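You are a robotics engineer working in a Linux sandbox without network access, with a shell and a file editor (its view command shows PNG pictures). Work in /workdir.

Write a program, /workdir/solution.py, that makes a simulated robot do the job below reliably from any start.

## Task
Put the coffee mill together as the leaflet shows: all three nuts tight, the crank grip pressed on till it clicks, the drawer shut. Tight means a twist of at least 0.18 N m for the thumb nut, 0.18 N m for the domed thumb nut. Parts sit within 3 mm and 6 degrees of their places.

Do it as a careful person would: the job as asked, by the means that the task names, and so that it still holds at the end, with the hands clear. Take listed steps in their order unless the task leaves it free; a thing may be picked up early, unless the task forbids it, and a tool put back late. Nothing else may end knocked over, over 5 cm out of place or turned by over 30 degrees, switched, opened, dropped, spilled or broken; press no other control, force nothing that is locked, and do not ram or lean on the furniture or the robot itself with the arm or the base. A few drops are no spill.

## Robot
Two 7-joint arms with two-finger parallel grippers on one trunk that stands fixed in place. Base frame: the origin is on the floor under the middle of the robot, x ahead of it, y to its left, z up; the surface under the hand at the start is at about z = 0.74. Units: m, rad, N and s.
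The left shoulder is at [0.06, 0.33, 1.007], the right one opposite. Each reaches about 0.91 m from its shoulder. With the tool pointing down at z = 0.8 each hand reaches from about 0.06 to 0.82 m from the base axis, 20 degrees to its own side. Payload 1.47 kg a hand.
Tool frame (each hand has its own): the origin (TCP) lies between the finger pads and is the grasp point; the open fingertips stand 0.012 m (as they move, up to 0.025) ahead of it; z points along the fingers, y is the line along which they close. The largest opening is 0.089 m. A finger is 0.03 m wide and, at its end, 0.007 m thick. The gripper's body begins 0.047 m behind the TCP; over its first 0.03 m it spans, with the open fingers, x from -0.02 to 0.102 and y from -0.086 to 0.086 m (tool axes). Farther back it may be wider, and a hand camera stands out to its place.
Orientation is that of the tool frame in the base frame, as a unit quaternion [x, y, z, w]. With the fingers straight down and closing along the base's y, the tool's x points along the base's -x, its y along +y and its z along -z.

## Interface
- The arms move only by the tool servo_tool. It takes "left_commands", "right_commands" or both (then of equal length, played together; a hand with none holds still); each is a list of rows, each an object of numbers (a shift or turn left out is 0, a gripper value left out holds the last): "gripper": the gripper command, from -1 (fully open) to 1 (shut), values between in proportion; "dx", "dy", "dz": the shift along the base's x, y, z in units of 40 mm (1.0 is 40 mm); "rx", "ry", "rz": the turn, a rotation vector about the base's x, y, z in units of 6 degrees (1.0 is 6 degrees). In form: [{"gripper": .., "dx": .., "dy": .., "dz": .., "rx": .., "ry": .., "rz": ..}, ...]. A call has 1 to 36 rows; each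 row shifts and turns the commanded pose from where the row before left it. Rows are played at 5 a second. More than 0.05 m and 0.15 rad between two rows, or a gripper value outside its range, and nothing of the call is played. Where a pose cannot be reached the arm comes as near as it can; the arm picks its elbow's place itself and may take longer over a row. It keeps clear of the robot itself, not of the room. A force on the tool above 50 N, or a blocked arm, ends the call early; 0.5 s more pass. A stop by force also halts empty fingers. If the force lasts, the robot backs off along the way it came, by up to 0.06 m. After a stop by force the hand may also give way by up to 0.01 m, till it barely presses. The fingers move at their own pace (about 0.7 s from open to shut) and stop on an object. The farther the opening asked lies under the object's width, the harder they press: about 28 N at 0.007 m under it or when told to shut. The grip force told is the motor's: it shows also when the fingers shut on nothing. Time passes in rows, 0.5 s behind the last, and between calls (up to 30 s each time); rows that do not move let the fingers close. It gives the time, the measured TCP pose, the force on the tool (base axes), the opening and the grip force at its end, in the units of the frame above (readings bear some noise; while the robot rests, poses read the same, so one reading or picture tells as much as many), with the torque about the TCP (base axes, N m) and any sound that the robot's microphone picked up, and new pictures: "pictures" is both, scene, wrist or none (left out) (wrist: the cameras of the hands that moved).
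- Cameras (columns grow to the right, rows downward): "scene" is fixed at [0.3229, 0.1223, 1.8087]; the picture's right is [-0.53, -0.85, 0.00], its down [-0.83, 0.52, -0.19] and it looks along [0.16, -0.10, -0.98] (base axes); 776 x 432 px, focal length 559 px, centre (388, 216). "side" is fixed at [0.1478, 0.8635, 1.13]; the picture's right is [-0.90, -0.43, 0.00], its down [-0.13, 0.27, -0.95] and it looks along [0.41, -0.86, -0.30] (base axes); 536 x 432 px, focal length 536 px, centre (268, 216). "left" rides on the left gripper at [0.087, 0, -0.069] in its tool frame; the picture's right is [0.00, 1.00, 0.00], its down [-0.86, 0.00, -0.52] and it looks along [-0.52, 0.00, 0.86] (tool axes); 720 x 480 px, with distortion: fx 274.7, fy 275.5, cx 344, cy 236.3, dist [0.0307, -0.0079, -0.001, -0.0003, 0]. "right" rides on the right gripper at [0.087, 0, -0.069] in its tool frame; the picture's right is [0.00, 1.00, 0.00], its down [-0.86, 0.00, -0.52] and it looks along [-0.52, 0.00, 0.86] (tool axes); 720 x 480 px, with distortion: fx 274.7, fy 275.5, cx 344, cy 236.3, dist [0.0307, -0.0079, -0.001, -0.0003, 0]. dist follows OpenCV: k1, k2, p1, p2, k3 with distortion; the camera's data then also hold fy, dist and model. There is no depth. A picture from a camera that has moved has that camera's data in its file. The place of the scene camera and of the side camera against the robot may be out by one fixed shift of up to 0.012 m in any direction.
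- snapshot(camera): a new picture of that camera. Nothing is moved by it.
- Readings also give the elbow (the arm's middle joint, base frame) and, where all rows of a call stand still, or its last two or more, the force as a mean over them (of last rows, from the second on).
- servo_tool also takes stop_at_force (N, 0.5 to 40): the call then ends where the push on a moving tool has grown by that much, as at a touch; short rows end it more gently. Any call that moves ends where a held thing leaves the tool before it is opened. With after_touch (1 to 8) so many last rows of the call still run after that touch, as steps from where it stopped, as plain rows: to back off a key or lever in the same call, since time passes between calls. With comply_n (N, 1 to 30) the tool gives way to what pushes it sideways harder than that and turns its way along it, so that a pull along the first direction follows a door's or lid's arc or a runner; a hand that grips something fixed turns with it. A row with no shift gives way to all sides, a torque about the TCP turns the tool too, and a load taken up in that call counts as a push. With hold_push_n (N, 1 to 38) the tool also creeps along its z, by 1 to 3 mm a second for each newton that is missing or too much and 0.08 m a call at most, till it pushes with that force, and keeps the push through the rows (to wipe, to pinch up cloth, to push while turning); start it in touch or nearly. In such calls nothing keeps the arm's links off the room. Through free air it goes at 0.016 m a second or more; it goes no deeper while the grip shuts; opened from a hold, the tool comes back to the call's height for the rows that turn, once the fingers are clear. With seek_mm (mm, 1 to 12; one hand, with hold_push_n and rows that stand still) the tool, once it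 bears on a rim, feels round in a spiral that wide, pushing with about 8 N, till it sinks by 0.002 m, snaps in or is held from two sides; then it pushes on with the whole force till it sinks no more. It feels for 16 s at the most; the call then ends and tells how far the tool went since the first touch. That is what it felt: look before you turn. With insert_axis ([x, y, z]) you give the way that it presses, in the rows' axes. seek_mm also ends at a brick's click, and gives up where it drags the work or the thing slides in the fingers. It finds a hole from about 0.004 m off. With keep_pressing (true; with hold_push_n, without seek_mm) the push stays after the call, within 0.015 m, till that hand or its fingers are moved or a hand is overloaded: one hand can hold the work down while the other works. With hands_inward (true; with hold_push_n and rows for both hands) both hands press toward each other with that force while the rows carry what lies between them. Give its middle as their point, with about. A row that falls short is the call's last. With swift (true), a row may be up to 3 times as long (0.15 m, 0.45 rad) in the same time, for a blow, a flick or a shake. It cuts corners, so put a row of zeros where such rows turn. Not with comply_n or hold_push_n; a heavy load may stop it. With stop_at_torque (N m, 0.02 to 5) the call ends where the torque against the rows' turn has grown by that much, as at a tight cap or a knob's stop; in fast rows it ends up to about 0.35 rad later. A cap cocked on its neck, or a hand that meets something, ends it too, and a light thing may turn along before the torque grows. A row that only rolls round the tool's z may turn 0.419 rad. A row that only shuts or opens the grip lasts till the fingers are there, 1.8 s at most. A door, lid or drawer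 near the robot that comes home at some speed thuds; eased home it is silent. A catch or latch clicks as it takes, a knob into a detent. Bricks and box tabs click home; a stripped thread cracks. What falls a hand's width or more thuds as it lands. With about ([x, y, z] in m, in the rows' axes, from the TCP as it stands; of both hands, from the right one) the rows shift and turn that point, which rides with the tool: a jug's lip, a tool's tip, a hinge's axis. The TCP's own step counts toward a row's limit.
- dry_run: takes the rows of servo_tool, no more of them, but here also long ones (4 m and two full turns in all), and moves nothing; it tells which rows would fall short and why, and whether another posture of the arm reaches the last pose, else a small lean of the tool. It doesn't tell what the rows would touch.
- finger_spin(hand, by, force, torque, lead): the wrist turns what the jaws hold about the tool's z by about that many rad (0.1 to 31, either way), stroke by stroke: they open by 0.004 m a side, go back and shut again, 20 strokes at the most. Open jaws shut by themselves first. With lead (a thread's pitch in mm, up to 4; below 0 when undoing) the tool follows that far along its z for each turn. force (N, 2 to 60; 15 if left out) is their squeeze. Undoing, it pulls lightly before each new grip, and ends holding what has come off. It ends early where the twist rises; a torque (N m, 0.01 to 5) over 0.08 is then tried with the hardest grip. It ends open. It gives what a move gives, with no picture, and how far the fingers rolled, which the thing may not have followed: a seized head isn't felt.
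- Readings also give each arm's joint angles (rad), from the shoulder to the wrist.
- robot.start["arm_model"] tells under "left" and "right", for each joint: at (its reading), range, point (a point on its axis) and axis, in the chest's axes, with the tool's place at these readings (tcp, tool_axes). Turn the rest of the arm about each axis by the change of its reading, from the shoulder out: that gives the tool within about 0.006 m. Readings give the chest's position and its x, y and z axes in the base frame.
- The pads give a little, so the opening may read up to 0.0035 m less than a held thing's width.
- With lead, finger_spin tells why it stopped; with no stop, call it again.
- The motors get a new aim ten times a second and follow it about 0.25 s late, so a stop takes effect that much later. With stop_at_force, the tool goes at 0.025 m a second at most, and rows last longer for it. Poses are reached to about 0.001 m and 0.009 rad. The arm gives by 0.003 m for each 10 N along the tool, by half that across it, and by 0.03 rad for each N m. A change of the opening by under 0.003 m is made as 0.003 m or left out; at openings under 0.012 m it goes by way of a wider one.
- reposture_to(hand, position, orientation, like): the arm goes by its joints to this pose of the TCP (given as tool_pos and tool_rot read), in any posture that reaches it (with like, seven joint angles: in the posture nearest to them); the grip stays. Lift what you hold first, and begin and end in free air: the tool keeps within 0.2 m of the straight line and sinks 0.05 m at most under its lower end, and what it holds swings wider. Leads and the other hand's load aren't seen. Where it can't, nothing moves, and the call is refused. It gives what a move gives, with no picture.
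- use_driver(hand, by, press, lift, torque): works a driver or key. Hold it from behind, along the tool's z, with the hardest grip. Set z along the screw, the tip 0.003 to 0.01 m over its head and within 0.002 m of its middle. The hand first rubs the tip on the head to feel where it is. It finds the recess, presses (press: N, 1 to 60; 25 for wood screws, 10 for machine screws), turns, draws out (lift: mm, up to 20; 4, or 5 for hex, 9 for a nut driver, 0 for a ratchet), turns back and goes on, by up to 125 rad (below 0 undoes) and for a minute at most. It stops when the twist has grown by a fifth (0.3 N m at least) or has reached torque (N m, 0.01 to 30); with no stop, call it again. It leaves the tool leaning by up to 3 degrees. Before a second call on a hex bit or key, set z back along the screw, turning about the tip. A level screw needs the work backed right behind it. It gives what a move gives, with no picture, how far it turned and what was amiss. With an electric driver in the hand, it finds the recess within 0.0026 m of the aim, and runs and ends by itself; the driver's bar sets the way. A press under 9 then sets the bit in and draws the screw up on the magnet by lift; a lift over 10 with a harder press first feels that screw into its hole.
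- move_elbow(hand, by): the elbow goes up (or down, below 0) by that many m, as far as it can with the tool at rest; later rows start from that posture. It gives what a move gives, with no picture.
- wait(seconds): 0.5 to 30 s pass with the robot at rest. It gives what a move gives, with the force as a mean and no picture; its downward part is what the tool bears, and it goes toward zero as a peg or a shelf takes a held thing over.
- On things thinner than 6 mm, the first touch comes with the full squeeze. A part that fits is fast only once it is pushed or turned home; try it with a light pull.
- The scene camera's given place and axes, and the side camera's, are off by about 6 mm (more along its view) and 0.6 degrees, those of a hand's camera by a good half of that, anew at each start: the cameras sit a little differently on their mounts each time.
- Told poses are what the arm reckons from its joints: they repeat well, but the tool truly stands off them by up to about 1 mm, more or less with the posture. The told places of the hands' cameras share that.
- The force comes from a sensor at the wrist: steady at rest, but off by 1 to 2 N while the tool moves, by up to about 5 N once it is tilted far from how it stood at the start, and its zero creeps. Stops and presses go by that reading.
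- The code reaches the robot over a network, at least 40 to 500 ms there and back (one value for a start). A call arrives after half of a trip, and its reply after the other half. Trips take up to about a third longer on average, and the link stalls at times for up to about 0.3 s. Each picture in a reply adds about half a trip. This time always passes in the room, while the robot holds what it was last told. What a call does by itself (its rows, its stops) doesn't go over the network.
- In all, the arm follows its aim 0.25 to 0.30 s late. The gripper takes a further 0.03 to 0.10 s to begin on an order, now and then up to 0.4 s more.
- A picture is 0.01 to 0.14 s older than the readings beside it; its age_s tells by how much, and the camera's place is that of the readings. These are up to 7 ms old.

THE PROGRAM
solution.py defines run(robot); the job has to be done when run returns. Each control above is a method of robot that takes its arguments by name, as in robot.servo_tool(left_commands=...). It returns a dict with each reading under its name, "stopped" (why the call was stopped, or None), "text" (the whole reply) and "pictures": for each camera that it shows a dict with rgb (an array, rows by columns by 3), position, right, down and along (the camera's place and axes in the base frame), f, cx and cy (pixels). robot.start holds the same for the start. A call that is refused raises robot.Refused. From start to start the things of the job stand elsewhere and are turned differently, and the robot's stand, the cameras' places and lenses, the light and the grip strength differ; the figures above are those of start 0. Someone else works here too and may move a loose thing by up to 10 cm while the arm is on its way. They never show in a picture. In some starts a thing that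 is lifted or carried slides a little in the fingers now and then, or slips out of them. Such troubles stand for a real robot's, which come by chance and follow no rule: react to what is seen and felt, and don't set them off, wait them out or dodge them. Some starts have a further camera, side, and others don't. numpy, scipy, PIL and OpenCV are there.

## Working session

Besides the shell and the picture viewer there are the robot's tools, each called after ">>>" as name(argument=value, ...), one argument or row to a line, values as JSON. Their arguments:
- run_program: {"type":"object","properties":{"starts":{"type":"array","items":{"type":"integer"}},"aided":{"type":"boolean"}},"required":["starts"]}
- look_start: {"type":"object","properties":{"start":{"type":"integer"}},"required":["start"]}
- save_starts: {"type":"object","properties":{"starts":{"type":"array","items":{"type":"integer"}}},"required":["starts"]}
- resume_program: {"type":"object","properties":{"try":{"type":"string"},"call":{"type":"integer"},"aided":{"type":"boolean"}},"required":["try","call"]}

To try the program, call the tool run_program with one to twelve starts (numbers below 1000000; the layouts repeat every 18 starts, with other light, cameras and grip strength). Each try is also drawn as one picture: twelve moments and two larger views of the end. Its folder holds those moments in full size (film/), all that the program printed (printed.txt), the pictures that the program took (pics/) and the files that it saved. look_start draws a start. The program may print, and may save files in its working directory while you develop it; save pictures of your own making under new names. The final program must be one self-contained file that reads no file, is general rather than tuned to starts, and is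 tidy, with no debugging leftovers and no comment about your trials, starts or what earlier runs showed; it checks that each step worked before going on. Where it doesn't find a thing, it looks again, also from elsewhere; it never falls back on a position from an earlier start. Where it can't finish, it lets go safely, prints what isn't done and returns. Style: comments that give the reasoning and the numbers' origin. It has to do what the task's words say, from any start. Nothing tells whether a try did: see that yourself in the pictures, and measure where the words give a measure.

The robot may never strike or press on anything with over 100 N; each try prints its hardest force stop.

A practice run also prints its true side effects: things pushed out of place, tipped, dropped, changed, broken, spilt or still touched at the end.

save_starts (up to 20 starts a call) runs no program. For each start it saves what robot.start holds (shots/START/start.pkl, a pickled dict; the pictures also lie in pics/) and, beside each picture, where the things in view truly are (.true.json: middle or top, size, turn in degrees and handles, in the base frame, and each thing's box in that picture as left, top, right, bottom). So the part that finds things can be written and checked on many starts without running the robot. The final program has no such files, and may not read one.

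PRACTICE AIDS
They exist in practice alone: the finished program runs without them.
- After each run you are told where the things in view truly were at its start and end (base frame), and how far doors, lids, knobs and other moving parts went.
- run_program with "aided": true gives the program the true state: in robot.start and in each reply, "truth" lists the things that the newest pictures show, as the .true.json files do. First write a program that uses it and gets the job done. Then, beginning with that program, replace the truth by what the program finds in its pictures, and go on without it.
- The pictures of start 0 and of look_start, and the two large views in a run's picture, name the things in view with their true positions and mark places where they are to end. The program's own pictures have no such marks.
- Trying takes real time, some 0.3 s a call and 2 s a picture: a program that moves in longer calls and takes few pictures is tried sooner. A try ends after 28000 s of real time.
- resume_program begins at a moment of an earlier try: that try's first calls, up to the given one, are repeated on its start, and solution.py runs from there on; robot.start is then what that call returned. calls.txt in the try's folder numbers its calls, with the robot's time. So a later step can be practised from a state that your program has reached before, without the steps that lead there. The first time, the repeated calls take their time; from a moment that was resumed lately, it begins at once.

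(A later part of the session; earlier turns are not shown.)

```bash
cd /workdir; cat src/c_see.py
```

```text
# ---------------------------------------------------------------- pictures

def finger_reach(width):
    """How far the fingertips stand ahead of the TCP: they swing on 55 mm links as they close."""
    return 0.0246 - (0.055 - math.sqrt(0.055 ** 2 - (width / 2 - 0.009) ** 2))


def finger_corners(width):
    """Corners of the convex pieces of both fingers, pad and links, in the tool frame."""
    tip, inner = finger_reach(width), width / 2
    sections = [[(0.015, 0, 0.007, 0), (0.015, 0, 0.009, -0.02), (0.015, 0, 0.012, -0.039)],
                [(0.016, 0.002, 0.014, -0.034), (0.019, 0, 0.034, -0.052), (0.019, 0, 0.04, -0.075)]]
    return [np.array([(sx * x, side * (inner + y), tip + z) for x, *ys, z in piece for y in ys for sx in (-1, 1)])
            for piece in sections for side in (-1, 1)]


def sample(image, pixels):
    """Values of the image at pixel positions (..., 2), interpolated."""
    flat = pixels.reshape(-1, 2).astype(np.float32)
    padded = np.resize(flat, (len(flat) // 1000 + 1, 1000, 2))
    values = cv2.remap(image, padded, None, cv2.INTER_LINEAR, borderMode=cv2.BORDER_REPLICATE)
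    return values.reshape(-1, *image.shape[2:])[:len(flat)].reshape(pixels.shape[:-1] + image.shape[2:])


def doubled(ways):
    """Unit vectors at twice their angle, which makes opposite ways alike."""
    return np.stack([ways[..., 0] ** 2 - ways[..., 1] ** 2, 2 * ways[..., 0] * ways[..., 1]], -1)


class Eye:
    """What is learnt of a hand's camera: how it sits off its told place, and how it tints."""

    def __init__(self):
        self.mount = np.eye(4)
        self.wood = np.ones(3, np.float32)


# The hand cameras in the tool frame, from the task: right, down, along and place.
CAMERA = shift(0.0868, 0, -0.069) @ turn(Y, -31.14 * DEG) @ turn(Z, 90 * DEG)


# Each material's usual colour and its spread, against the table's wood under the same light:
# the logarithms of brightness, of red over green and of green over blue.
COLOURS = {
    "wood": ((0.1, 0, 0), (0.7, 0.11, 0.13)), "beech": ((-0.3, 0.07, 0.07), (0.9, 0.12, 0.16)),
    "walnut": ((-1.9, 0.18, -0.1), (0.6, 0.2, 0.3)), "red": ((-1.7, 1.45, -0.43), (0.9, 0.4, 0.3)),
    "brass": ((-1.0, 0.07, 1.25), (1.0, 0.25, 0.45)), "steel": ((-0.1, -0.4, -0.66), (0.9, 0.2, 0.24)),
    "iron": ((-2.3, -0.3, -0.62), (0.9, 0.25, 0.25)), "black": ((-1.7, -0.41, -0.7), (0.55, 0.16, 0.18)),
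    "ceramic": ((0.4, -0.38, -0.56), (0.8, 0.11, 0.12)), "white": ((0.6, -0.42, -0.63), (0.8, 0.11, 0.12)),
    "grey": ((0.05, -0.5, -0.78), (0.6, 0.13, 0.13)), "paper": ((0.95, -0.41, -0.63), (0.5, 0.11, 0.11)),
}


class View:
    """One picture of a hand's camera, without distortion and in linear light."""

    def __init__(self, picture, eye, width):
        self.eye, self.width = eye, width
        self.told = shift(picture["position"])
        self.told[:3, :3] = Rotation.from_matrix(
            np.column_stack([picture[axis] for axis in ("right", "down", "along")])).as_matrix()
        self.focal = np.array([picture["f"], picture.get("fy", picture["f"])])
        self.centre = np.array([picture["cx"], picture["cy"]])
        self.size = np.array(picture["rgb"].shape[1::-1])
        lens = np.array([[self.focal[0], 0, self.centre[0]], [0, self.focal[1], self.centre[1]], [0, 0, 1]])
        source = cv2.initUndistortRectifyMap(lens, np.array(picture.get("dist", np.zeros(5)), float), None, lens,
                                             tuple(self.size.tolist()), cv2.CV_32FC2)[0]
        linear = (picture["rgb"].astype(np.float32) / 255) ** 2.2
        self.light = cv2.GaussianBlur(cv2.remap(linear, source, None, cv2.INTER_CUBIC), (0, 0), 0.6).clip(0)
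        self.outside = ((source < 3) | (source > self.size - 4)).any(-1)
        self.outside[-int(0.1 * self.size[1]):] = True      # the palm fills the lowest tenth
        fingers = np.zeros(self.outside.shape, np.uint8)
        for corners in finger_corners(width):
            seen = carry(inverse(CAMERA @ eye.mount), corners)
            cv2.fillConvexPoly(fingers, cv2.convexHull(self.pixels(seen).astype(np.int32)), 1)
        self.fingers = cv2.dilate(fingers, np.ones((15, 15))) > 0

    @property
    def pose(self):
        return self.told @ self.eye.mount

    def from_tool(self):
        """The same picture in the tool's frame, where a held part stands still."""
        view = copy.copy(self)
        view.told = CAMERA
        return view

    def pixels(self, seen):
        return seen[..., :2] / np.maximum(seen[..., 2:], 0.01) * self.focal + self.centre

    def project(self, points):
        return self.pixels(carry(inverse(self.pose), points))

    def scale(self, points):
        """Pixels for each mm at the points."""
        return self.focal[0] * MM / np.maximum(norm(points - self.pose[:3, 3]), 0.08)

    def motion(self, points):
        """Pixels moved for each metre that the points move: (n, 2, 3)."""
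        seen, axes = carry(inverse(self.pose), points), self.pose[:3, :3].T
        return (axes[:2] - (seen[:, :2] / seen[:, 2:])[..., None] * axes[2]) * (self.focal / seen[:, 2:])[..., None]

    def shows(self, points):
        """Which points lie in the picture and aren't behind the gripper."""
        seen = carry(inverse(self.pose), points)
        column, row = np.moveaxis(np.clip(self.pixels(seen), 0, self.size - 1).astype(int), -1, 0)
        between_pads = np.abs(carry(CAMERA @ self.eye.mount, seen)[..., 1]) < self.width / 2 - 1.5 * MM
        return (seen[..., 2] > 0.04) & ~self.outside[row, column] & (between_pads | ~self.fingers[row, column])

    @functools.lru_cache(14)
    def field(self, blur):
        """Edge directions as doubled angles, so that both polarities add up; length 0 to 1."""
        tone = cv2.log(self.light / self.eye.wood + 0.05)
        gx, gy = (cv2.Sobel(tone, -1, *order, scale=1 / 8) for order in ((1, 0), (0, 1)))
        xx, yy, xy = (cv2.transform(a * b, np.full((1, 3), 1 / 3)) for a, b in ((gx, gx), (gy, gy), (gx, gy)))
        field = np.dstack([xx - yy, 2 * xy]) / (xx + yy + 0.06 ** 2)[..., None]     # 6 % a pixel is half an edge
        field[self.outside] = 0
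        return cv2.GaussianBlur(field, (0, 0), blur)

    @functools.lru_cache(8)
    def rings(self, radius):
        """How well the edges round each pixel run in a ring of about that many pixels."""
        span = np.arange(-int(1.6 * radius), int(1.6 * radius) + 1)
        way = grid(span, span)[..., ::-1]
        ring = np.exp(-0.5 * ((norm(way) / radius - 1.05) / 0.2) ** 2)
        kernel = doubled(unit(way)) * ring[..., None] / ring.sum()
        return sum(cv2.filter2D(self.field(0.7)[..., k], -1, kernel[..., k]) for k in (0, 1))

    @functools.lru_cache(20)
    def likeness(self, material):
        """How much each pixel looks like the material, from 0 to 1."""
        mixes = np.array([[1 / 3, 1 / 3, 1 / 3], [1, -1, 0], [0, 1, -1]])
        usual, spread = np.array(COLOURS[material])
        off = cv2.transform(cv2.log(self.light / self.eye.wood + 0.02), np.c_[mixes, -usual] / spread[:, None])
        return 1 / (1 + cv2.transform(off ** 2, np.full((1, 3), 1 / 6)) ** 2)


class Thing:
    """A part or a piece of the surroundings, with the pose where it was last seen."""

    def __init__(self, kind, shape, pose):
        self.kind, self.shape, self.pose = kind, shape, pose
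        self.riders = []        # the parts that are mounted on it

    def move(self, pose):
        for rider in self.riders:
            rider.pose = pose @ inverse(self.pose) @ rider.pose
        self.pose = pose

    def at(self, pose):
        twin = Thing(self.kind, self.shape, self.pose)
        twin.riders = [rider.at(rider.pose) for rider in self.riders]
        twin.move(pose)
        return twin

    @property
    def parts(self):
        return [self, *self.riders]

    @property
    def middle(self):
        return carry(self.pose, self.shape.middle)

    @property
    def skin(self):
        return carry(self.pose, self.shape.skin)

    def distance(self, points):
        return self.shape.distance(carry(inverse(self.pose), points))


RAY_STEPS = np.cumsum(np.linspace(1.5, 7, 48)) * MM      # fine near the point, 0.2 m in all


def in_sight(view, thing, points, outward, others):
    """Which points of the thing's surface the camera sees."""
    start = points + outward * thing.shape.cell
    ray = unit(view.pose[:3, 3] - start)
    clear = view.shows(points)
    for other in {thing, *others}:
        towards = other.middle - start
        along = (towards * ray).sum(-1)
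        near = clear & (norm(towards - along.clip(0, RAY_STEPS[-1])[:, None] * ray) < other.shape.radius)
        if near.any():
            steps = RAY_STEPS[RAY_STEPS < along[near].max() + other.shape.radius]
            passed = start[near, None] + ray[near, None] * steps[:, None]
            clear[near] = (other.distance(passed) > 0).all(-1)
    return clear


def visible_edges(view, thing, others=(), pitch=2.5):
    """Points on the edges that the camera sees, some pixels apart, and the edges' normals in the picture."""
    point, tangent, first, second = thing.shape.edges.transpose(1, 0, 2)
    ray = carry(inverse(thing.pose), view.pose[:3, 3]) - point
    chosen = np.flatnonzero((first * ray).sum(-1) * (second * ray).sum(-1) <= 0)
    share = 2 * thing.shape.cell * view.focal[0] / norm(ray[chosen]) / pitch
    chosen = chosen[np.arange(len(chosen)) * 0.618034 % 1 < share]      # the golden ratio thins evenly
    axes = thing.pose[:3, :3].T
    points = carry(thing.pose, point[chosen])
    clear = np.flatnonzero(in_sight(view, thing, points, thing.shape.edge_out[chosen] @ axes, others))
    # Edges that fall together in the picture count once.
    clear = clear[np.unique(np.rint(view.project(points[clear]) / pitch) @ (1, 1000), return_index=True)[1]]
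    along = unit(np.einsum("nij,nj->ni", view.motion(points[clear]), tangent[chosen[clear]] @ axes))
    return points[clear], along[:, ::-1] * (-1, 1)


def visible_skin(view, thing, others=(), most=200):
    """Points on the faces that the camera sees, and their materials."""
    points = carry(thing.pose, thing.shape.skin[:most])
    outward = thing.shape.skin_out[:most] @ thing.pose[:3, :3].T
    facing = np.flatnonzero((outward * unit(view.pose[:3, 3] - points)).sum(-1) > 0.3)
    chosen = facing[in_sight(view, thing, points[facing], outward[facing], others)]
    return points[chosen], thing.shape.materials[chosen]


def edges_across(view, points, normals, half):
    """The picture's edges along each point's normal: how many pixels off, and how clear (0 to 1)."""
    steps = np.arange(-half - 1, half + 2)
    strip = view.project(points)[:, None] + steps[:, None] * normals[:, None]
    aside = normals[:, None, ::-1] * (-1, 1)
    left, right = (sample(view.light, strip + side * aside) / view.eye.wood for side in (-1, 1))
    level = ndimage.uniform_filter1d((left + right).mean(-1) / 2, 7, axis=1, mode="nearest") + 0.05
    slope = np.sqrt((np.gradient((left + right) / 2, axis=1) ** 2).mean(-1))
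    contrast = (slope ** 2 - (((right - left) / 2) ** 2).mean(-1)).clip(0) / level ** 2
    before, here, after = slope[:, :-2], slope[:, 1:-1], slope[:, 2:]
    peak = (here >= before) & (here > after)
    offsets = steps[1:-1] + peak * (after - before) / (2 * (2 * here - before - after).clip(1e-9))
    return offsets, peak * (contrast / (contrast + 0.06 ** 2))[:, 1:-1]


def doubt(place, angle):
    """The information of a pose that is known to so many mm and degrees."""
    return np.diag(1 / np.r_[np.ones(3) * place * MM, np.ones(3) * angle * DEG] ** 2)


def fit(things, views, others=(), spreads=(2.5, 1), prior=doubt(5, 10), eyes=()):
    """Moves the things, and the given eyes on their mounts, till the edges lie on those in the views.

    In each round every point is drawn to the picture's edges near it, within a spread (mm) that narrows
    to under a pixel. Each view may be off by half a millimetre, as the arm's told pose is. Gives the
    evidence: how much of the pictures' edges is explained, less a charge for edges that don't show,
    bent so that it stays above 0.
    """
    starts, mounts = [thing.pose for thing in things], [eye.mount for eye in eyes]
    count = 6 * (len(things) + len(eyes))
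    step = np.zeros(count + 2 * len(views))
    known = block_diag(*[prior] * len(things), *[doubt(5, 0.5)] * len(eyes), np.eye(2 * len(views)) / (0.5 * MM) ** 2)
    for spread in spreads:
        half = int(2 * spread * max(view.scale(thing.middle) for view in views for thing in things)) + 3
        found = []
        for (k, thing), (j, view) in itertools.product(enumerate(things), enumerate(views)):
            points, normals = map(np.vstack, zip(*(visible_edges(view, part, (*thing.parts, *others))
                                                   for part in thing.parts)))
            if len(points) < 5:
                continue
            push = np.einsum("ni,nij->nj", normals, view.motion(points))
            rows, axes = np.zeros((len(points), len(step))), view.told[:3, :3]
            rows[:, 6 * k:6 * k + 6] = np.hstack([push, np.cross(points - thing.pose[:3, 3], push)])
            rows[:, count + 2 * j:count + 2 * j + 2] = push @ axes[:, :2]
            if view.eye in eyes:
                first = 6 * (len(things) + eyes.index(view.eye))
                rows[:, first:first + 6] = -np.hstack([push @ axes, np.cross(points - view.pose[:3, 3], push) @ axes])
            found.append((rows, *edges_across(view, points, normals, half), spread * view.scale(points)[:, None]))
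        if not found:
            return 0
        rows, offsets, clarity, widest = map(np.vstack, zip(*found))
        moved = np.hstack([difference(thing.pose, start) for thing, start in zip(things, starts)]
                          + [difference(eye.mount, mount) for eye, mount in zip(eyes, mounts)] + [0, 0] * len(views))
        step[:count] = 0
        for width in np.geomspace(np.maximum(widest, 1), 0.8, 14):
            merit = clarity * np.exp(-0.5 * ((offsets - (rows @ step)[:, None]) / width) ** 2)
            # 0.3 stands for "no edge here"; neighbouring points share their errors, so each counts a third.
            shares = merit / (merit.sum(1, keepdims=True) + 0.3) / 3
            step = np.linalg.solve(rows.T @ (rows * shares.sum(1)[:, None]) + known,
                                   rows.T @ (shares * offsets).sum(1) - known @ moved)
        for thing, change in zip(things, step[:count].reshape(-1, 6)):
            thing.move(nudged(thing.pose, change))
        for eye, change in zip(eyes, step[:count].reshape(-1, 6)[len(things):]):
            eye.mount = nudged(eye.mount, change)
    return 3 * np.logaddexp(0, (merit.max(1) - 0.35).sum() / 3)
```

```bash
cd /workdir; cat src/d_find.py
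```

```text
# ---------------------------------------------------------------- finding things

def agreement(thing, views, others, blur, offsets):
    """How the thing agrees with the views at each of some shifts of it.

    Gives the summed agreement of the edge directions (-1 to 1 each, 0 by chance), their number,
    and a factor for the colours that goes down to a fifth where they are all wrong.
    """
    def looked_up(view, image, points):
        seen = carry(inverse(view.pose), points).T.astype(np.float32)[:, :, None] \
            + (offsets @ view.pose[:3, :3]).T.astype(np.float32)[:, None]
        depth = seen[2].clip(0.01)
        columns, rows = (seen[k] / depth * float(view.focal[k]) + float(view.centre[k]) for k in (0, 1))
        return cv2.remap(image, columns, rows, cv2.INTER_LINEAR, borderMode=cv2.BORDER_REPLICATE)

    edges, colours, edge_count, colour_count = np.zeros(len(offsets)), np.zeros(len(offsets)), 0, 0
    others = (*others, *thing.parts)
    for view, part in itertools.product(views, thing.parts):
        pixels = round(blur * view.scale(thing.middle)) or 0.7
        points, normals = visible_edges(view, part, others, max(2.5, 2 * pixels))
        if len(points) < 5:
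            continue
        edges += np.einsum("npk,nk->p", looked_up(view, view.field(pixels), points), doubled(normals))
        edge_count += len(points)
        points, materials = visible_skin(view, part, others)
        for material in set(materials):
            colours += looked_up(view, view.likeness(material), points[materials == material]).sum(0)
        colour_count += len(points)
    return edges, edge_count, 0.2 + 0.8 * colours / (colour_count + 1)


def match(thing, views, others):
    """How sure it is that the thing is there: over 0.3 as a rule if it is, under 0.25 if not."""
    edges, count, colour = agreement(thing, views, others, 0, np.zeros((1, 3)))
    return edges[0] / (count + 25) * colour[0]      # the 25 keeps a few lucky points from counting


def steadiness(thing, others):
    """1 for a thing that rests, down to a half for one that would float, sink in or topple."""
    points = thing.skin
    gaps = np.min([points[:, 2] - TABLE] + [other.distance(points) + (other.distance(points) > 5 * MM)
                                           for other in others], 0)
    gap = np.percentile(gaps, 0.3)
    touching = points[gaps < max(gap, 0) + 1.5 * MM, :2] / MM
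    overhang = -cv2.pointPolygonTest(cv2.convexHull(touching.astype(np.float32)), tuple(points[:, :2].mean(0) / MM), True)
    return 0.5 + 0.5 / (1 + (gap / (3 * MM)) ** 2 + (max(overhang, 0) / 5) ** 2)


def headings(step):
    return [turn(Z, angle * DEG) for angle in np.arange(0, 360, step)]


def postures(kind):
    """The ways in which a thing may rest: flat, propped on an edge, on its side or upside down."""
    def leaning(angle, step):
        return [around @ turn(Y, angle * DEG) for around in headings(step)]

    if kind == "spindle":       # lying, it rests on its cone and its tip
        return [np.eye(4)] + leaning(93, 6) + leaning(98, 6)
    if kind in ("ring", "washer", "bush"):
        return [np.eye(4)] + leaning(20, 60) + leaning(50, 40) + leaning(90, 20)[:9]
    if kind in ("nut", "dome", "grip"):
        return leaning(0, 360) + leaning(25, 60) + leaning(55, 36) + leaning(90, 22.5) + leaning(130, 45) \
            + leaning(180, 360)
    if kind == "crank":
        slants = [np.eye(4)] + [turn(axis, side * DEG) for axis in (25 * X, 9 * Y) for side in (-1, 1)]
        return [around @ slant for around in headings(6) for slant in slants]
    if kind == "leaflet":       # it faces the robot
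        return [turn(Z, angle * DEG) for angle in range(-130, -49, 4)]
    return headings(6)[:30 if kind in ("hopper", "small board") else 60]


# For each kind a patch that tells it: material, middle and radius (mm). But for the boards and
# the leaflet the patch has a roundish outline from whichever side it is seen.
MARKS = {
    "body": ("walnut", (0, 0, 86), 26), "hopper": ("red", (0, 0, 48), 39), "drawer": ("beech", (0, 10, 36), 46),
    "spindle": ("steel", (0, 0, 13), 15), "crank": ("steel", (0, 0, 14), 11), "ring": ("ceramic", (0, 0, 18), 23),
    "washer": ("black", (0, 0, 5), 19), "grip": ("beech", (0, 0, 20), 15), "dome": ("steel", (0, 0, 12), 12),
    "nut": ("brass", (0, 0, 11), 12.5), "bush": ("white", (0, 0, 7), 9),
    "big board": ("grey", (0, 0, 8), 130), "small board": ("grey", (0, 0, 8), 95),
    "leaflet": ("paper", (0, 170, 70), 130),
}
MAP_CELL = 3 * MM
MAP = grid(np.arange(0.22, 1.05, MAP_CELL), np.arange(-0.65, 0.8, MAP_CELL), [TABLE])[:, :, 0]


def from_above(view, height, hiding):
    """The pixels of the map's places at a height, and which of them the view shows past the hiding things."""
    hidden = np.zeros(view.outside.shape, np.uint8)
    for thing in hiding:
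        skin = thing.skin
        if skin[:, 2].max() > TABLE + height - 4 * MM:
            cv2.fillConvexPoly(hidden, cv2.convexHull(view.project(skin).astype(np.int32)), 1)
    pixels = view.project(MAP + height * Z)
    return pixels, view.shows(MAP + height * Z) & (sample(hidden, pixels) == 0)


def roundness(view, points, radius):
    """How well the edges round each point run in a ring of that radius."""
    sizes = radius * view.focal[0] / carry(inverse(view.pose), points)[:, 2].clip(0.08, 0.8)
    steps = np.rint(np.log(sizes) / math.log(1.25)).astype(int)
    result = np.zeros(len(points))
    for step in np.unique(steps):
        result[steps == step] = sample(view.rings(1.25 ** step), view.project(points[steps == step]))
    return result


def likely_places(kind, views, known, region):
    """The places in a region of the map where the views show the kind's patch, likeliest first."""
    material, mark, radius = MARKS[kind]
    hiding = [thing for thing in known if "board" not in thing.kind or "board" in kind]
    heights = (mark[2] + np.array([0, 8, 16] if radius < 50 else [0])) * MM     # also on a board, or on a part there
    colour, ring, seen = np.zeros((3, len(heights), *MAP.shape[:2]))
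    for view, (k, height) in itertools.product(views, enumerate(heights)):
        pixels, shown = from_above(view, height, hiding)
        colour[k] += sample(view.likeness(material), pixels) * shown
        ring[k, shown] += roundness(view, MAP[shown] + height * Z, radius * MM) if radius < 50 else 1
        seen[k] += shown
    blur = 0.6 * radius * MM / MAP_CELL
    heat = (ndimage.gaussian_filter(region * colour / (seen + 1), (0, blur, blur)) * ring / (seen + 1)).max(0)
    peaks = np.argwhere((heat == ndimage.maximum_filter(heat, int(radius / 2.5) + 3)) & (heat > 0.1 * heat.max()))
    return MAP[tuple(peaks[np.argsort(-heat[tuple(peaks.T)])].T)]


def wood_colour(views):
    """The colour of the table: it is what most of the yellower pixels on the map show."""
    points = MAP[::2, ::2].reshape(-1, 3)
    colours = np.vstack([sample(view.light, view.project(points[view.shows(points)])) for view in views]) + 1e-3
    yellow = np.log(colours[:, 1] / colours[:, 2])
    return np.median(colours[yellow > np.percentile(yellow, (10, 90)).mean()], 0)


def table_maps(views):
    """Which places of the map show bare wood, and which lie on the table at all."""
    wood, seen = np.zeros((2, *MAP.shape[:2]))
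    for view in views:
        pixels, shown = from_above(view, 0, [])
        wood += sample(view.likeness("wood"), pixels) * shown
        seen += shown
    bare = ndimage.binary_opening(ndimage.median_filter(wood / (seen + 0.3), 5) > 0.35, iterations=4)
    patches, _ = ndimage.label(bare)
    large = bare & (np.bincount(patches.ravel())[patches] > 1000)
    if not large.any():
        raise Trouble("the table doesn't show")
    top = cv2.fillConvexPoly(np.zeros(bare.shape, np.uint8), cv2.convexHull(np.argwhere(large.T).astype(np.int32)), 1)
    return bare, top > 0


def overlaps(thing, others):
    """Whether the thing and another one would share room, even if a fit is 2.5 mm off in height."""
    def sunk(one, into):
        inner = carry(one.pose, one.shape.skin[:500] - 2 * MM * one.shape.skin_out[:500])
        return all((into.distance(inner + error * MM * Z) < -1 * MM).mean() > 0.06 for error in (-2.5, 2.5))

    return any(sunk(thing, other) or sunk(other, thing) for other in others)


def twins(thing):
    """The thing's pose, and the one that is most easily taken for it."""
    if thing.kind in ("spindle", "nut", "dome", "grip"):
        return [thing.pose, thing.pose @ thing.shape.flip]
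    return [thing.pose, thing.pose @ shift(THROW * MM, 0, 0) @ turn(Z, 180 * DEG)][:2 if thing.kind == "crank" else 1]


def footing(thing):
    """The place under the thing's patch, low enough that the thing is still tried at its own height."""
    mark = carry(thing.pose, np.array(MARKS[thing.kind][1]) * MM)
    return np.r_[mark[:2], max(TABLE, thing.skin[:, 2].min() - 8 * MM)]


def shifts(reach, step, levels=(0,)):
    span = np.arange(-reach, reach + 1, step)
    return grid(span, span, levels).reshape(-1, 3) * MM


def rested(thing):
    """The thing's pose without the small errors that resting on the table or on a board rules out."""
    pose, slant = thing.pose, np.cross(thing.pose[:3, 2], Z) * np.sign(thing.pose[2, 2])
    if norm(slant) * thing.shape.radius < 1.5 * MM and abs(pose[2, 2]) > 0.5:
        pose = shift(thing.middle) @ turn(slant) @ shift(-thing.middle) @ pose
    depth = TABLE - thing.at(pose).skin[:, 2].min()
    lift = min(depth, depth + BOARD * MM, key=abs)
    return raised(pose, lift * (abs(lift) < 3 * MM or depth > 0))


def best_shift(thing, views, known, blur, offsets):
    """The thing at the one of the shifts that agrees best with the views, after its score."""
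    edges, count, colour = agreement(thing, views, known, blur, offsets)
    scores = (edges - 0.04 * count) * colour
    return scores.max(), thing.at(shift(offsets[scores.argmax()]) @ thing.pose)


def best_first(pairs):
    return sorted(pairs, key=lambda pair: -pair[0])


def search(thing, place, views, known, tries=4, hunches=()):
    """How well the thing matches in its best pose near a place that it may rest on, and the thing there."""
    _, mark, radius = MARKS[thing.kind]
    # reach and step of the shifts (mm), heights that it may rest on, blur to bridge the steps
    reach, step, levels, blur = (150, 10, [0], 6) if radius > 50 else (28, 4, [0, 8], 2.2) if radius > 25 \
        else (9, 3, [0, 4, 8, 15], 1.3)
    offsets = shifts(reach, step, levels)
    shown = [view.shows(place + mark[2] * MM * Z + offsets).mean() for view in views]
    ranks = np.argsort([-share / norm(view.pose[:3, 3] - place) for share, view in zip(shown, views)])
    views = [views[k] for k in ranks[:8 if radius > 50 else 5] if shown[k] > 0.1]
    if not views:
        return 0, thing
    known = [other for other in known if norm(other.middle - place) < other.shape.radius + 0.15 + reach * MM]
    guesses = []
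    for posture in postures(thing.kind):
        centre, lowest = carry(posture, np.array(mark) * MM), carry(posture, thing.shape.skin)[:, 2].min()
        pose = shift(place - (centre[0], centre[1], lowest)) @ posture
        guesses.append(best_shift(thing.at(pose), views[:6 if radius > 50 else 4], known, blur, offsets))
    # A leaning part shows more edges and tends to score higher, so the standing one is always tried too.
    guesses, fitted = guesses[:1] + best_first(guesses[1:])[:tries], []
    for level in [guess for _, guess in guesses] + [thing.at(pose) for pose in hunches]:
        fitted.append((fit([level], views, known, (2 * blur, blur, 0.7), doubt((step, step, 1), (0.3, 0.3, 15))), level))
        if radius < 50 and thing.kind != "body":
            free = thing.at(level.pose)
            fitted.append((0.93 * fit([free], views, known, (1.5, 0.7), doubt(5, 15)), free))
    fitted = best_first((evidence * steadiness(guess, known), guess) for evidence, guess in fitted
                        if not overlaps(guess, known))
    return (match(fitted[0][1], views, known), fitted[0][1]) if fitted else (0, thing)


# Matches: no need to go on, enough from close by, enough for want of better, and a sign that it is still there.
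SURE, LIKELY, WEAK, FAINT = 0.5, 0.27, 0.2, 0.14


def seek(thing, views, known, region, most=30):
    """The thing at its likeliest places in a region of the map, each after its match, best first."""
    found = [(0, thing)]
    for place in likely_places(thing.kind, views, known, region)[:most if MARKS[thing.kind][2] < 25 else 5 if MARKS[thing.kind][2] < 50 else 3]:
        found = best_first(found + [search(thing, place, views, known)])
        if found[0][0] > (SURE if len(found) < 8 else LIKELY):
            break
    return found


LEVEL = doubt((5, 5, 0.2), (0.05, 0.05, 4))     # what is known beforehand of a thing that stands on the table


def trace(thing, views, known, scale):
    """Like search, for a thing that stands level and has been pushed: by 12 mm at scale 1, by 0.11 m at scale 3."""
    angles = 1.7 * scale * np.arange(-3 * scale, 3 * scale + 1)
    guesses = [best_shift(thing.at(thing.pose @ turn(Z, angle * DEG)), views, known, 1.4 * scale,
                          shifts(12 * scale ** 2, 2 * scale)) for angle in angles]
    guesses = [thing.at(thing.pose)] + [guess for _, guess in best_first(guesses)[:scale + 1]]
    _, best = best_first((fit([guess], views, known, (2.5 * scale, 1.5, 0.8), LEVEL), guess) for guess in guesses)[0]
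    return match(best, views, known), best


def openness(body, views, known):
    """How much the body's front looks like the drawer's slot: it has edges, and is darker than the wall beside it."""
    edges, count, _ = agreement(body, views, known, 0, np.zeros((1, 3)))
    slot, wall = (carry(body.pose, grid(xs, [-62.5], range(16, 50, 3)).reshape(-1, 3) * MM)
                  for xs in (range(-38, 39, 4), (-58, -54, -50, 50, 54, 58)))
    front = max(views, key=lambda view: -unit(carry(inverse(body.pose), view.pose[:3, 3]))[1])
    slot, wall = (np.median(sample(front.light, front.project(points)).sum(-1)) + 1e-3 for points in (slot, wall))
    return math.log(wall / slot) + 0.04 * (edges[0] - 0.15 * count)


def fit_held(part, taken, last, view):
    """How a held part sits in the fingers, from a picture of their own camera: its match, and the grasp.

    One picture tells little about distance, so the grasp as it was taken counts most, then the
    one seen last, then those into which the part may have slid since.
    """
    views, pads = [view.from_tool()], (finger_reach(view.width) - 6 * MM) * Z
    # The pads centre the part and square it up; it can only slide between them, and swing about their line.
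    lever = np.eye(6)
    lever[:3, 3:] = np.cross(pads - inverse(last)[:3, 3], np.eye(3))
    prior = lever.T @ doubt((1, 0.7, 1), (1, 2.5, 2.5)) @ lever
    down = unit(-view.told[2, :3] @ inverse(CAMERA)[:3, :3] * (1, 0, 1))
    pad = pads + grid(range(-12, 13, 3), [view.width / 2 / MM], range(-15, 6, 2)).reshape(-1, 3) * MM
    slides, slid = np.arange(-4, 42)[:, None] * MM * down, []
    for angle in (0, 8, -8, 16, -16, 25, -25, 35, -35):
        swung = shift(pads) @ turn(Y, angle * DEG) @ shift(-pads)
        guess, offsets = part.at(swung @ inverse(taken)), np.vstack([slides, slides @ swung[:3, :3].T])
        gaps = guess.distance(pad - offsets[:, None]).min(1)
        slid.append(best_shift(guess, views, (), 1, offsets[gaps < gaps.min() + 1.5 * MM]))     # still on the pad
    starts = [(1, inverse(taken)), (0.85, inverse(last)), (0.8, slid[0][1].pose)] \
        + [(0.4, guess.pose) for _, guess in best_first(slid[1:])[:2]]
    fitted = []
    for weight, start in starts:
        guess = part.at(start)
        evidence = fit([guess], views, (), (2.5, 1.2, 0.7), prior)
        moved = norm(guess.skin - part.at(start).skin).mean()
        fitted.append((weight * evidence / (1 + (moved / (3 * MM)) ** 2), guess))
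    best = best_first(fitted)[0][1]
    return match(best, views, ()), inverse(best.pose)
```

```bash
cd /workdir; cat src/e_arm.py src/f_plan.py
```

```text
# ---------------------------------------------------------------- the arms

class Trouble(Exception):
    """A step didn't go as it should; the message says how."""


DOWN = turn(Y, 180 * DEG)                   # the tool straight down, its camera towards the robot
SHOULDER = np.array([0.06, 0.33, 1.007])    # the left one
# From robot.start["arm_model"]: the two long links, the angle between the forearm's link and its
# axis, and where the wrist's centre lies from the TCP.
UPPER_ARM, FOREARM, KINK, WRIST_BACK, WRIST_ASIDE = 0.2977, 0.3512, 12.75 * DEG, 0.247, 0.076
ROW_UNITS = np.repeat([40 * MM, 6 * DEG], 3)


def pointing(around, tilt=0.0):
    """The tool turned about the vertical, with its camera's side raised by the tilt."""
    return turn(Z, around) @ turn(Y, tilt) @ DOWN


def swing(tool):
    """The tool's lean from straight down, as a rotation vector."""
    axis = np.cross(-Z, tool[:3, 2])
    return unit(axis) * math.atan2(norm(axis), -tool[2, 2])


def yaw(tools):
    """The tool's turn about the vertical, leaving its swing aside."""
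    return np.arctan2(-tools[..., 1, 0] - tools[..., 0, 1], tools[..., 1, 1] - tools[..., 0, 0])


class Posture:
    """How an arm stands for each of some tool poses.

    The robot picks the elbow's place itself. It lies between straight up and, with swivel, in
    one plane with the shoulder and the tool's axis, where joint 5 needn't turn.
    """

    def __init__(self, shoulder, tools, swivel=False):
        def facing(axis, way):
            return unit(axis * np.sign(dot(axis, way))[..., None] + 0.1 * way)

        x, _, z, tcp = np.moveaxis(tools[..., :3, :], -1, 0)
        self.hinge = unit(np.cross(Z, tcp - WRIST_BACK * z - shoulder))
        for _ in range(4):      # the wrist's place and its hinge depend on each other
            aside = unit(np.cross(z, self.hinge))
            self.wrist = tcp - WRIST_BACK * z - WRIST_ASIDE * aside
            span, line = norm(self.wrist - shoulder), unit(self.wrist - shoulder)
            elbow = facing(swivel * np.cross(line, z), unit(np.cross(Z, line)))
            dip = KINK + np.arccos(((span ** 2 + FOREARM ** 2 - UPPER_ARM ** 2) / (2 * span * FOREARM)).clip(-1, 1))
            self.forearm = line * np.cos(dip)[..., None] + np.cross(elbow, line) * np.sin(dip)[..., None]
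            self.hinge = facing(np.cross(self.forearm, z), elbow)
        self.slack = UPPER_ARM + FOREARM - span
        self.bearing = np.arctan2(*(tcp - shoulder)[..., 1::-1].T).T
        self.spin = wrap(yaw(tools) - self.bearing + 180 * DEG)     # 0 with the camera on the far side
        self.roll = np.arccos(dot(self.hinge, elbow).clip(-1, 1))                                    # joint 5
        self.bend = np.arctan2(dot(np.cross(self.forearm, z), self.hinge), dot(self.forearm, z))     # joint 6
        self.twist = np.arctan2(dot(np.cross(aside, x), z), dot(aside, x))                           # joint 7


class Arm:
    """One arm with its gripper and its camera, and what it read last."""

    def __init__(self, robot, name):
        self.robot, self.name, self.side = robot, name, 1 if name == "left" else -1
        self.shoulder = SHOULDER * (1, self.side, 1)
        self.home = shift(0.34, 0.44 * self.side, 1.04) @ pointing(110 * DEG * self.side)
        self.eye, self.bias, self.heard = Eye(), np.zeros(3), ""
        self.part = self.grasp = None       # what it holds, and the tool's pose in that part's frame
        self.taken = self.source = None     # that grasp as it was at first, and where the part lay
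        self.read(robot.start)

    def ask(self, control, **arguments):
        try:
            return getattr(self.robot, control)(**arguments)
        except self.robot.Refused as refusal:
            raise Trouble(f"{control} was refused: {refusal}") from refusal

    def read(self, reply):
        place, quaternion, self.force, self.torque, self.joints, self.width = (
            np.array(reply[f"{self.name}_{key}"])[()]
            for key in ("tool_pos", "tool_rot", "wrist_force", "ft_torque", "joint angles", "gripper_width"))
        self.tool = shift(place + self.bias) @ turn(Rotation.from_quat(quaternion).as_rotvec())
        self.heard += str(reply.get("heard") or "")
        if self.part:
            self.hold(self.part, self.grasp)

    def hold(self, part, grasp):
        self.part, self.grasp = part, grasp
        part.move(self.tool @ inverse(grasp))

    def look(self):
        view = View(self.ask("snapshot", camera=self.name)["pictures"][self.name], self.eye, self.width)
        # The told TCP strays from the told camera by about a millimetre; things are placed by the camera.
        stray = (view.told @ inverse(CAMERA))[:3, 3] - self.tool[:3, 3]
        self.bias, self.tool = self.bias + stray, shift(stray) @ self.tool
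        return view

    def check_hold(self):
        """Looks how the part sits in the fingers by now, and gives that picture."""
        view = self.look()
        if not self.holds(self.part.kind):
            raise Trouble(f"the {self.part.kind} has slipped out")
        self.hold(self.part, fit_held(self.part, self.taken, self.grasp, view)[1])
        return view

    def rows(self, steps, widths=None):
        """The rows for some steps of the tool, with one opening of the fingers for all or with one for each."""
        rows = [dict(zip(("dx", "dy", "dz", "rx", "ry", "rz"), (step / ROW_UNITS).tolist())) for step in steps]
        if widths is not None:
            for row, width in zip(rows, np.broadcast_to(widths, len(rows)).tolist()):
                row["gripper"] = max(1 - width / 0.0445, -1)
        return rows

    def steps(self, poses):
        return [difference(b, a) for a, b in zip([self.tool, *poses], poses)]

    def reaches(self, poses):
        """Whether the robot itself finds that the tool can go through the poses."""
        rows = self.rows(self.steps(poses[::-(len(poses) // 36 + 1)][::-1]))
        return not any("short" in key for key in self.ask("dry_run", **{f"{self.name}_commands": rows}))

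    def send(self, steps, width=None, **options):
        """Shifts and turns the tool by the steps, one a row. True if a stop that was asked for ended it."""
        rows = self.rows(steps, width)
        for first in range(0, len(rows), 36):
            reply = self.ask("servo_tool", **{f"{self.name}_commands": rows[first:first + 36]}, **options)
            self.read(reply)
            if reply["stopped"] and "asked" not in reply["stopped"] and "seek_mm" not in options:
                raise Trouble(reply["stopped"])
            if any("out of reach" in key for key in reply):
                raise Trouble(f"the {self.name} arm can't reach there")
            if reply["stopped"]:
                return True
        return False

    def play(self, poses, width=None, **options):
        return self.send(self.steps(poses), width, **options)

    def path(self, start, goal, step, unwind=False):
        """Poses on the straight way, a row apart.

        Joint 7 ends 5 degrees short of a half turn to either side; with unwind the tool turns
        the way round that keeps off that gap.
        """
        way, sway, spin = goal[:3, 3] - start[:3, 3], swing(goal) - swing(start), wrap(yaw(goal) - yaw(start))
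        if unwind:
            first, last = Posture(self.shoulder, start), Posture(self.shoulder, goal)
            spin = last.bearing - first.bearing + last.spin - first.spin
        count = int(max(norm(way) / step, (abs(spin) + norm(sway)) / 0.14)) + 1
        return [shift(start[:3, 3] + share * way) @ turn(swing(start) + share * sway) @ pointing(yaw(start) + share * spin)
                for share in np.arange(1, count + 1) / count]

    def move(self, goal, width=None, step=25 * MM, **options):
        return self.play(self.path(self.tool, goal, step), width, **options)

    def rise(self, height):
        self.move(raised(self.tool, height), step=min(height / 4, 15 * MM))

    def feel(self, goal, force=4, step=4 * MM):
        """Moves slowly till it touches something: the reading is off by up to 2 N on the way."""
        return self.move(goal, step=step, stop_at_force=force)

    def settle(self, goal):
        """The joints move in steps of about a millimetre at the tool, so this takes a few goes."""
        for _ in range(4):
            if norm(difference(goal, self.tool) * (1, 1, 0.3, 0.08, 0.08, 0.08)) < 0.6 * MM:
                return
            self.move(goal, step=10 * MM)

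    def lower(self, goal, beyond=0.0, step=5 * MM):
        """Centres the tool over the goal and feels down to it, or a bit beyond. Gives the height that is left."""
        self.settle(raised(goal, max(self.tool[2, 3] - goal[2, 3], 0)))
        self.feel(raised(goal, -beyond), step=step)
        return self.tool[2, 3] - goal[2, 3]

    def is_home(self):
        return norm(self.tool[:3, 3] - self.home[:3, 3]) < 0.02

    def unwind(self):
        """Goes home by its joints, into the posture that the plans reckon with."""
        like = [-0.37, -0.62, 0, 2.38, 0, 1.38, -1.6]       # as the joints stand there with the elbow straight up
        self.read(self.ask("reposture_to", hand=self.name, position=self.home[:3, 3].tolist(), like=like,
                           orientation=Rotation.from_matrix(self.home[:3, :3]).as_quat().tolist()))

    def grip(self, width):
        self.send([np.zeros(6)], width)

    def let_go(self, width):
        self.part = None
        self.grip(width)

    def holds(self, kind):
        """Whether the fingers stand at the part's width; the pads give by up to 3.5 mm."""
        width = HOLDS[kind][0] * MM
        return max(width - 4 * MM, 1.5 * MM) < self.width < width + 3 * MM


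# ---------------------------------------------------------------- planning
# Every part is taken and placed from straight above, so a map of heights tells what the hand would hit.

class Relief:
    """The heights of the things on the table, each widened by several margins."""

    CELL, CORNER, SIZE = 1.5 * MM, np.array([0.05, -0.75]), np.array([740, 1070])
    MARGINS = np.array([1.5, 3, 4.5, 6, 9, 21, 60]) * MM
    NEAR, WIDE, ARM = 4, 5, 6       # the margins for hovering, for travelling and for the forearm

    def __init__(self, clouds):
        heights = np.full(self.SIZE, TABLE, np.float32)
        for points in clouds:
            np.maximum.at(heights, self.index(points), points[:, 2].astype(np.float32))
        self.layers = np.dstack([
            cv2.dilate(heights, cv2.getStructuringElement(cv2.MORPH_ELLIPSE if size < 20 else cv2.MORPH_RECT, (size, size)))
            for size in 2 * np.rint(self.MARGINS / self.CELL).astype(int) + 1])

    def index(self, points):
        cells = ((points[..., :2] - self.CORNER) / self.CELL + 0.5).astype(int).clip(0, self.SIZE - 1)
        return cells[..., 0], cells[..., 1]

    def heights(self, points, layer=0):
        return self.layers[(*self.index(points), layer)]

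    def gap(self, points, layer):
        """How far the lowest of each set of points is above a layer."""
        return (points[..., 2] - self.heights(points, layer)).min(-1)

    def clearance(self, points):
        """How far each set of points keeps from everything; heights are known twice as well as places."""
        gaps = (points[..., 2:] - self.layers[self.index(points)]).min(-2)
        return np.minimum(self.MARGINS, 2 * gaps).max(-1)


def spread_over(corners, pitch):
    """Points on the faces of a block with those eight corners."""
    block = np.reshape(corners, (2, 2, 2, 3))
    counts = [int(norm(np.diff(block, axis=axis)).max() / pitch) + 2 for axis in range(3)]
    shares = grid(*(np.linspace(0, 1, count) for count in counts)).reshape(-1, 3)
    shares = shares[((shares == 0) | (shares == 1)).any(1)]
    return np.einsum("ni,nj,nk,ijkc->nc", *(np.c_[1 - share, share] for share in shares.T), block)


@functools.cache
def hand_points(opening, width):
    """The hand's surface in the tool frame, at an opening, with the tips as far ahead as at the width."""
    ahead = (finger_reach(width) - finger_reach(opening)) * Z
    pieces = finger_corners(opening)
    tips = [spread_over(piece[:8] + ahead, 5 * MM) for piece in pieces[:2]]
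    links = [spread_over(corners, 8 * MM) for piece in pieces for corners in (piece[:8], piece[4:])]
    palm, bracket, camera = (spread_over(grid(*spans), 9 * MM) for spans in (
        ((-0.02, 0.032), (-0.055, 0.055), (-0.047, -0.08)), ((0.04, 0.058), (-0.024, 0.024), (-0.06, -0.07)),
        ((0.066, 0.106), (-0.024, 0.024), (-0.056, -0.11))))
    angles, backs = grid(np.arange(0, 360, 15) * DEG, np.arange(0.08, 0.19, 0.015)).reshape(-1, 2).T
    flange = np.c_[0.046 * np.cos(angles), 0.046 * np.sin(angles), -backs]
    points = np.vstack([*tips, *links, palm, bracket, camera, flange])
    return points[np.argsort(-points[:, 2])].astype(np.float32)


def placed(poses, points):
    """The points carried by each of many poses."""
    return points @ np.swapaxes(poses[..., :3, :3], -1, -2) + poses[..., None, :3, 3]


def forearm_gap(arm, tools, relief):
    """How far the wrist and the forearm stay above the things.

    They are 0.055 m in radius, and the forearm's last part bulges 0.06 m along the wrist's hinge.
    """
    spine = [tools[..., :3, 3] - 0.22 * tools[..., :3, 2]]
    for swivel in (False, True):
        stand = Posture(arm.shoulder, tools, swivel)
        spine += [stand.wrist - back * stand.forearm + bulge * stand.hinge
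                  for back, bulge in ((0, 0), (0.06, 0), (0.12, 0), (0.18, 0), (0.24, 0), (0, 0.06), (0.07, 0.06))]
    return relief.gap(np.stack(spine, -2), relief.ARM) - 0.055


def strain(arm, tools, spare=0.0):
    """How awkward each tool pose is for the arm: about 1 if easy, endless if out of its range."""
    stand = Posture(arm.shoulder, tools)
    slack = np.minimum(stand.slack, Posture(arm.shoulder, raised(tools, 0.08)).slack)
    twist, tilt = np.maximum(np.abs(stand.twist), np.abs(stand.spin)) + spare, np.arccos(-tools[..., 2, 2].clip(-1, 1))
    cost = (0.02 / slack.clip(1e-4)) ** 2 + (twist / (150 * DEG)) ** 8 + (tilt / (40 * DEG)) ** 2 \
        + (stand.roll / (60 * DEG)) ** 2
    # Bent by over 120 degrees the camera comes near the forearm; joint 6 ends at -95 degrees.
    able = (slack > 0.008) & (twist < 162 * DEG) & (tilt < 85 * DEG) & (np.abs(stand.bend - 20 * DEG) < 100 * DEG)
    return np.where(able, cost, np.inf)


def crowding(clearance):
    """The cost of a tight spot. Places are good to about a millimetre."""
    return np.where(clearance > 2 * MM, (6 * MM / clearance.clip(MM)) ** 2, np.inf)


def hand_clearance(arm, tools, relief, opening, width):
    """The clearance of the hand at each tool pose. The tips come first, as they rule most poses out."""
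    points = hand_points(opening, width)
    clearance = np.where(forearm_gap(arm, tools, relief) > 5 * MM, relief.clearance(placed(tools, points[:60])), 0)
    hopeful = np.flatnonzero(clearance > 2 * MM)
    for some in np.array_split(hopeful, len(hopeful) // 100 + 1):
        clearance[some] = relief.clearance(placed(tools[some].astype(np.float32), points))
    return clearance


# Where the pads take each kind: its width there and places of (x, y, z, headings of the closing line).
# The body is held between its bore and a side, the drawer by a wall; lengths in mm.
ROUND = range(0, 360, 30)
HOLDS = {
    "spindle": (9.2, [(0, 0, 75, [0]), (0, 0, 55, [0])]), "ring": (49.6, [(0, 0, 17, [0])]),
    "nut": (25, [(0, 0, 10, [0]), (0, 0, 7, [0])]), "washer": (38, [(0, 0, 4.5, [0]), (0, 0, 6, [0])]),
    "bush": (17.6, [(0, 0, 6, [0])]), "dome": (24.8, [(0, 0, 10, [0])]), "grip": (30, [(0, 0, 21, [0])]),
    "hopper": (21.6, [(0, 0, 43, [0, 180])]), "crank": (21.6, [(0, 0, 11, ROUND)]),
    "body": (47, [place for off in (-44.7, 44.7) for place in ((off, 0, 82, [90, 270]), (0, off, 82, [0, 180]))]),
    "drawer": (3.2, [(side * 42, y, 31, [90, 270]) for side in (-1, 1) for y in (-25, 10)] + [(0, 63.8, 31, [0, 180])]),
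}
PLAY = (3.5 * MM, 7 * MM)       # how far each finger may stand off the part before and after it is held


class Grasps:
    """Ways to hold a part: tool poses in its frame, their costs, and how far the open hand keeps from it."""

    def __init__(self, part, only=None):
        width, places = HOLDS[part.kind]
        self.width = width * MM
        self.openings = np.array([round(max(self.width + 2 * play, 0.013), 4) for play in PLAY])
        # The part lies so far in from the fingertips and so far off the pads' middle.
        ways = [(x, y, z, around, tilt, depth, off) for x, y, z, arounds in places for around in arounds
                for tilt in (range(-165, 181, 15) if part.shape.turned else range(-45, 46, 15))
                for depth in (2.5, 4.5, 7, 10, 14) for off in ((0,) if tilt % 180 == 0 else (-8, 0, 8))]
        self.frames = np.array([shift(x * MM, y * MM, z * MM) @ pointing(around * DEG, tilt * DEG)
                                @ shift(off * MM, 0, depth * MM - finger_reach(self.width))
                                for x, y, z, around, tilt, depth, off in ways] if only is None else [only])
        _, _, height, _, tilt, depth, off = np.array(ways).T
        self.costs = (np.minimum(np.abs(tilt), 90) / 45) ** 2 + (4 / depth) ** 2 + (off / 10) ** 2 \
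            + 2 * (height != height[0])         # the first place is the best
        self.own = np.array([part.shape.distance(placed(self.frames, hand_points(opening, self.width))).min(-1)
                             for opening in self.openings])
        if only is not None:
            self.costs, self.own = np.zeros(1), self.own.clip(3 * MM)


def alike(part, pose):
    """The poses that the part can't be told from; a round part starts with its y level."""
    if part.shape.turned:
        pose = pose @ turn(Z, math.atan2(pose[2, 1], pose[2, 0]))
        poses = [pose @ around for around in headings(15)]
        return poses + [pose @ part.shape.flip for pose in poses if part.kind in ("bush", "washer")]
    return [pose, pose @ turn(Z, 180 * DEG)] if part.kind == "hopper" else [pose]


class Holds:
    """For each arm and each grasp, the best way to have a part at one of some poses, and its cost."""

    def __init__(self, arms, grasps, poses, relief, spare=0.0):
        self.poses, self.openings = poses, grasps.openings
        tools = np.array(poses) @ grasps.frames[:, None]
        self.table = np.full((len(arms), *tools.shape[:2], len(PLAY)), np.inf)
        # A closing line that is far from level would put one finger under the part.
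        sound = (np.abs(tools[..., 2, 1]) < 0.45) & (tools[..., 2, 2] < 0) & (grasps.own.max(0) > 2 * MM)[:, None]
        for arm, costs in zip(arms, self.table):
            strains = np.full(sound.shape, np.inf)
            strains[sound] = strain(arm, tools[sound], spare)
            chosen = np.nonzero(strains < np.inf)
            for k, opening in enumerate(grasps.openings):
                clearance = hand_clearance(arm, tools[chosen], relief, opening, grasps.width)
                costs[(*chosen, k)] = strains[chosen] + crowding(clearance) + 0.3 * crowding(grasps.own[k, chosen[0]])
        self.costs = self.table.min((2, 3))

    def way(self, choice):
        """The part's pose and the hand's opening for a choice of (arm, grasp)."""
        pose, opening = cheapest(self.table[choice])
        return self.poses[pose], self.openings[opening]


def cheapest(costs):
    return np.unravel_index(costs.argmin(), costs.shape)
```

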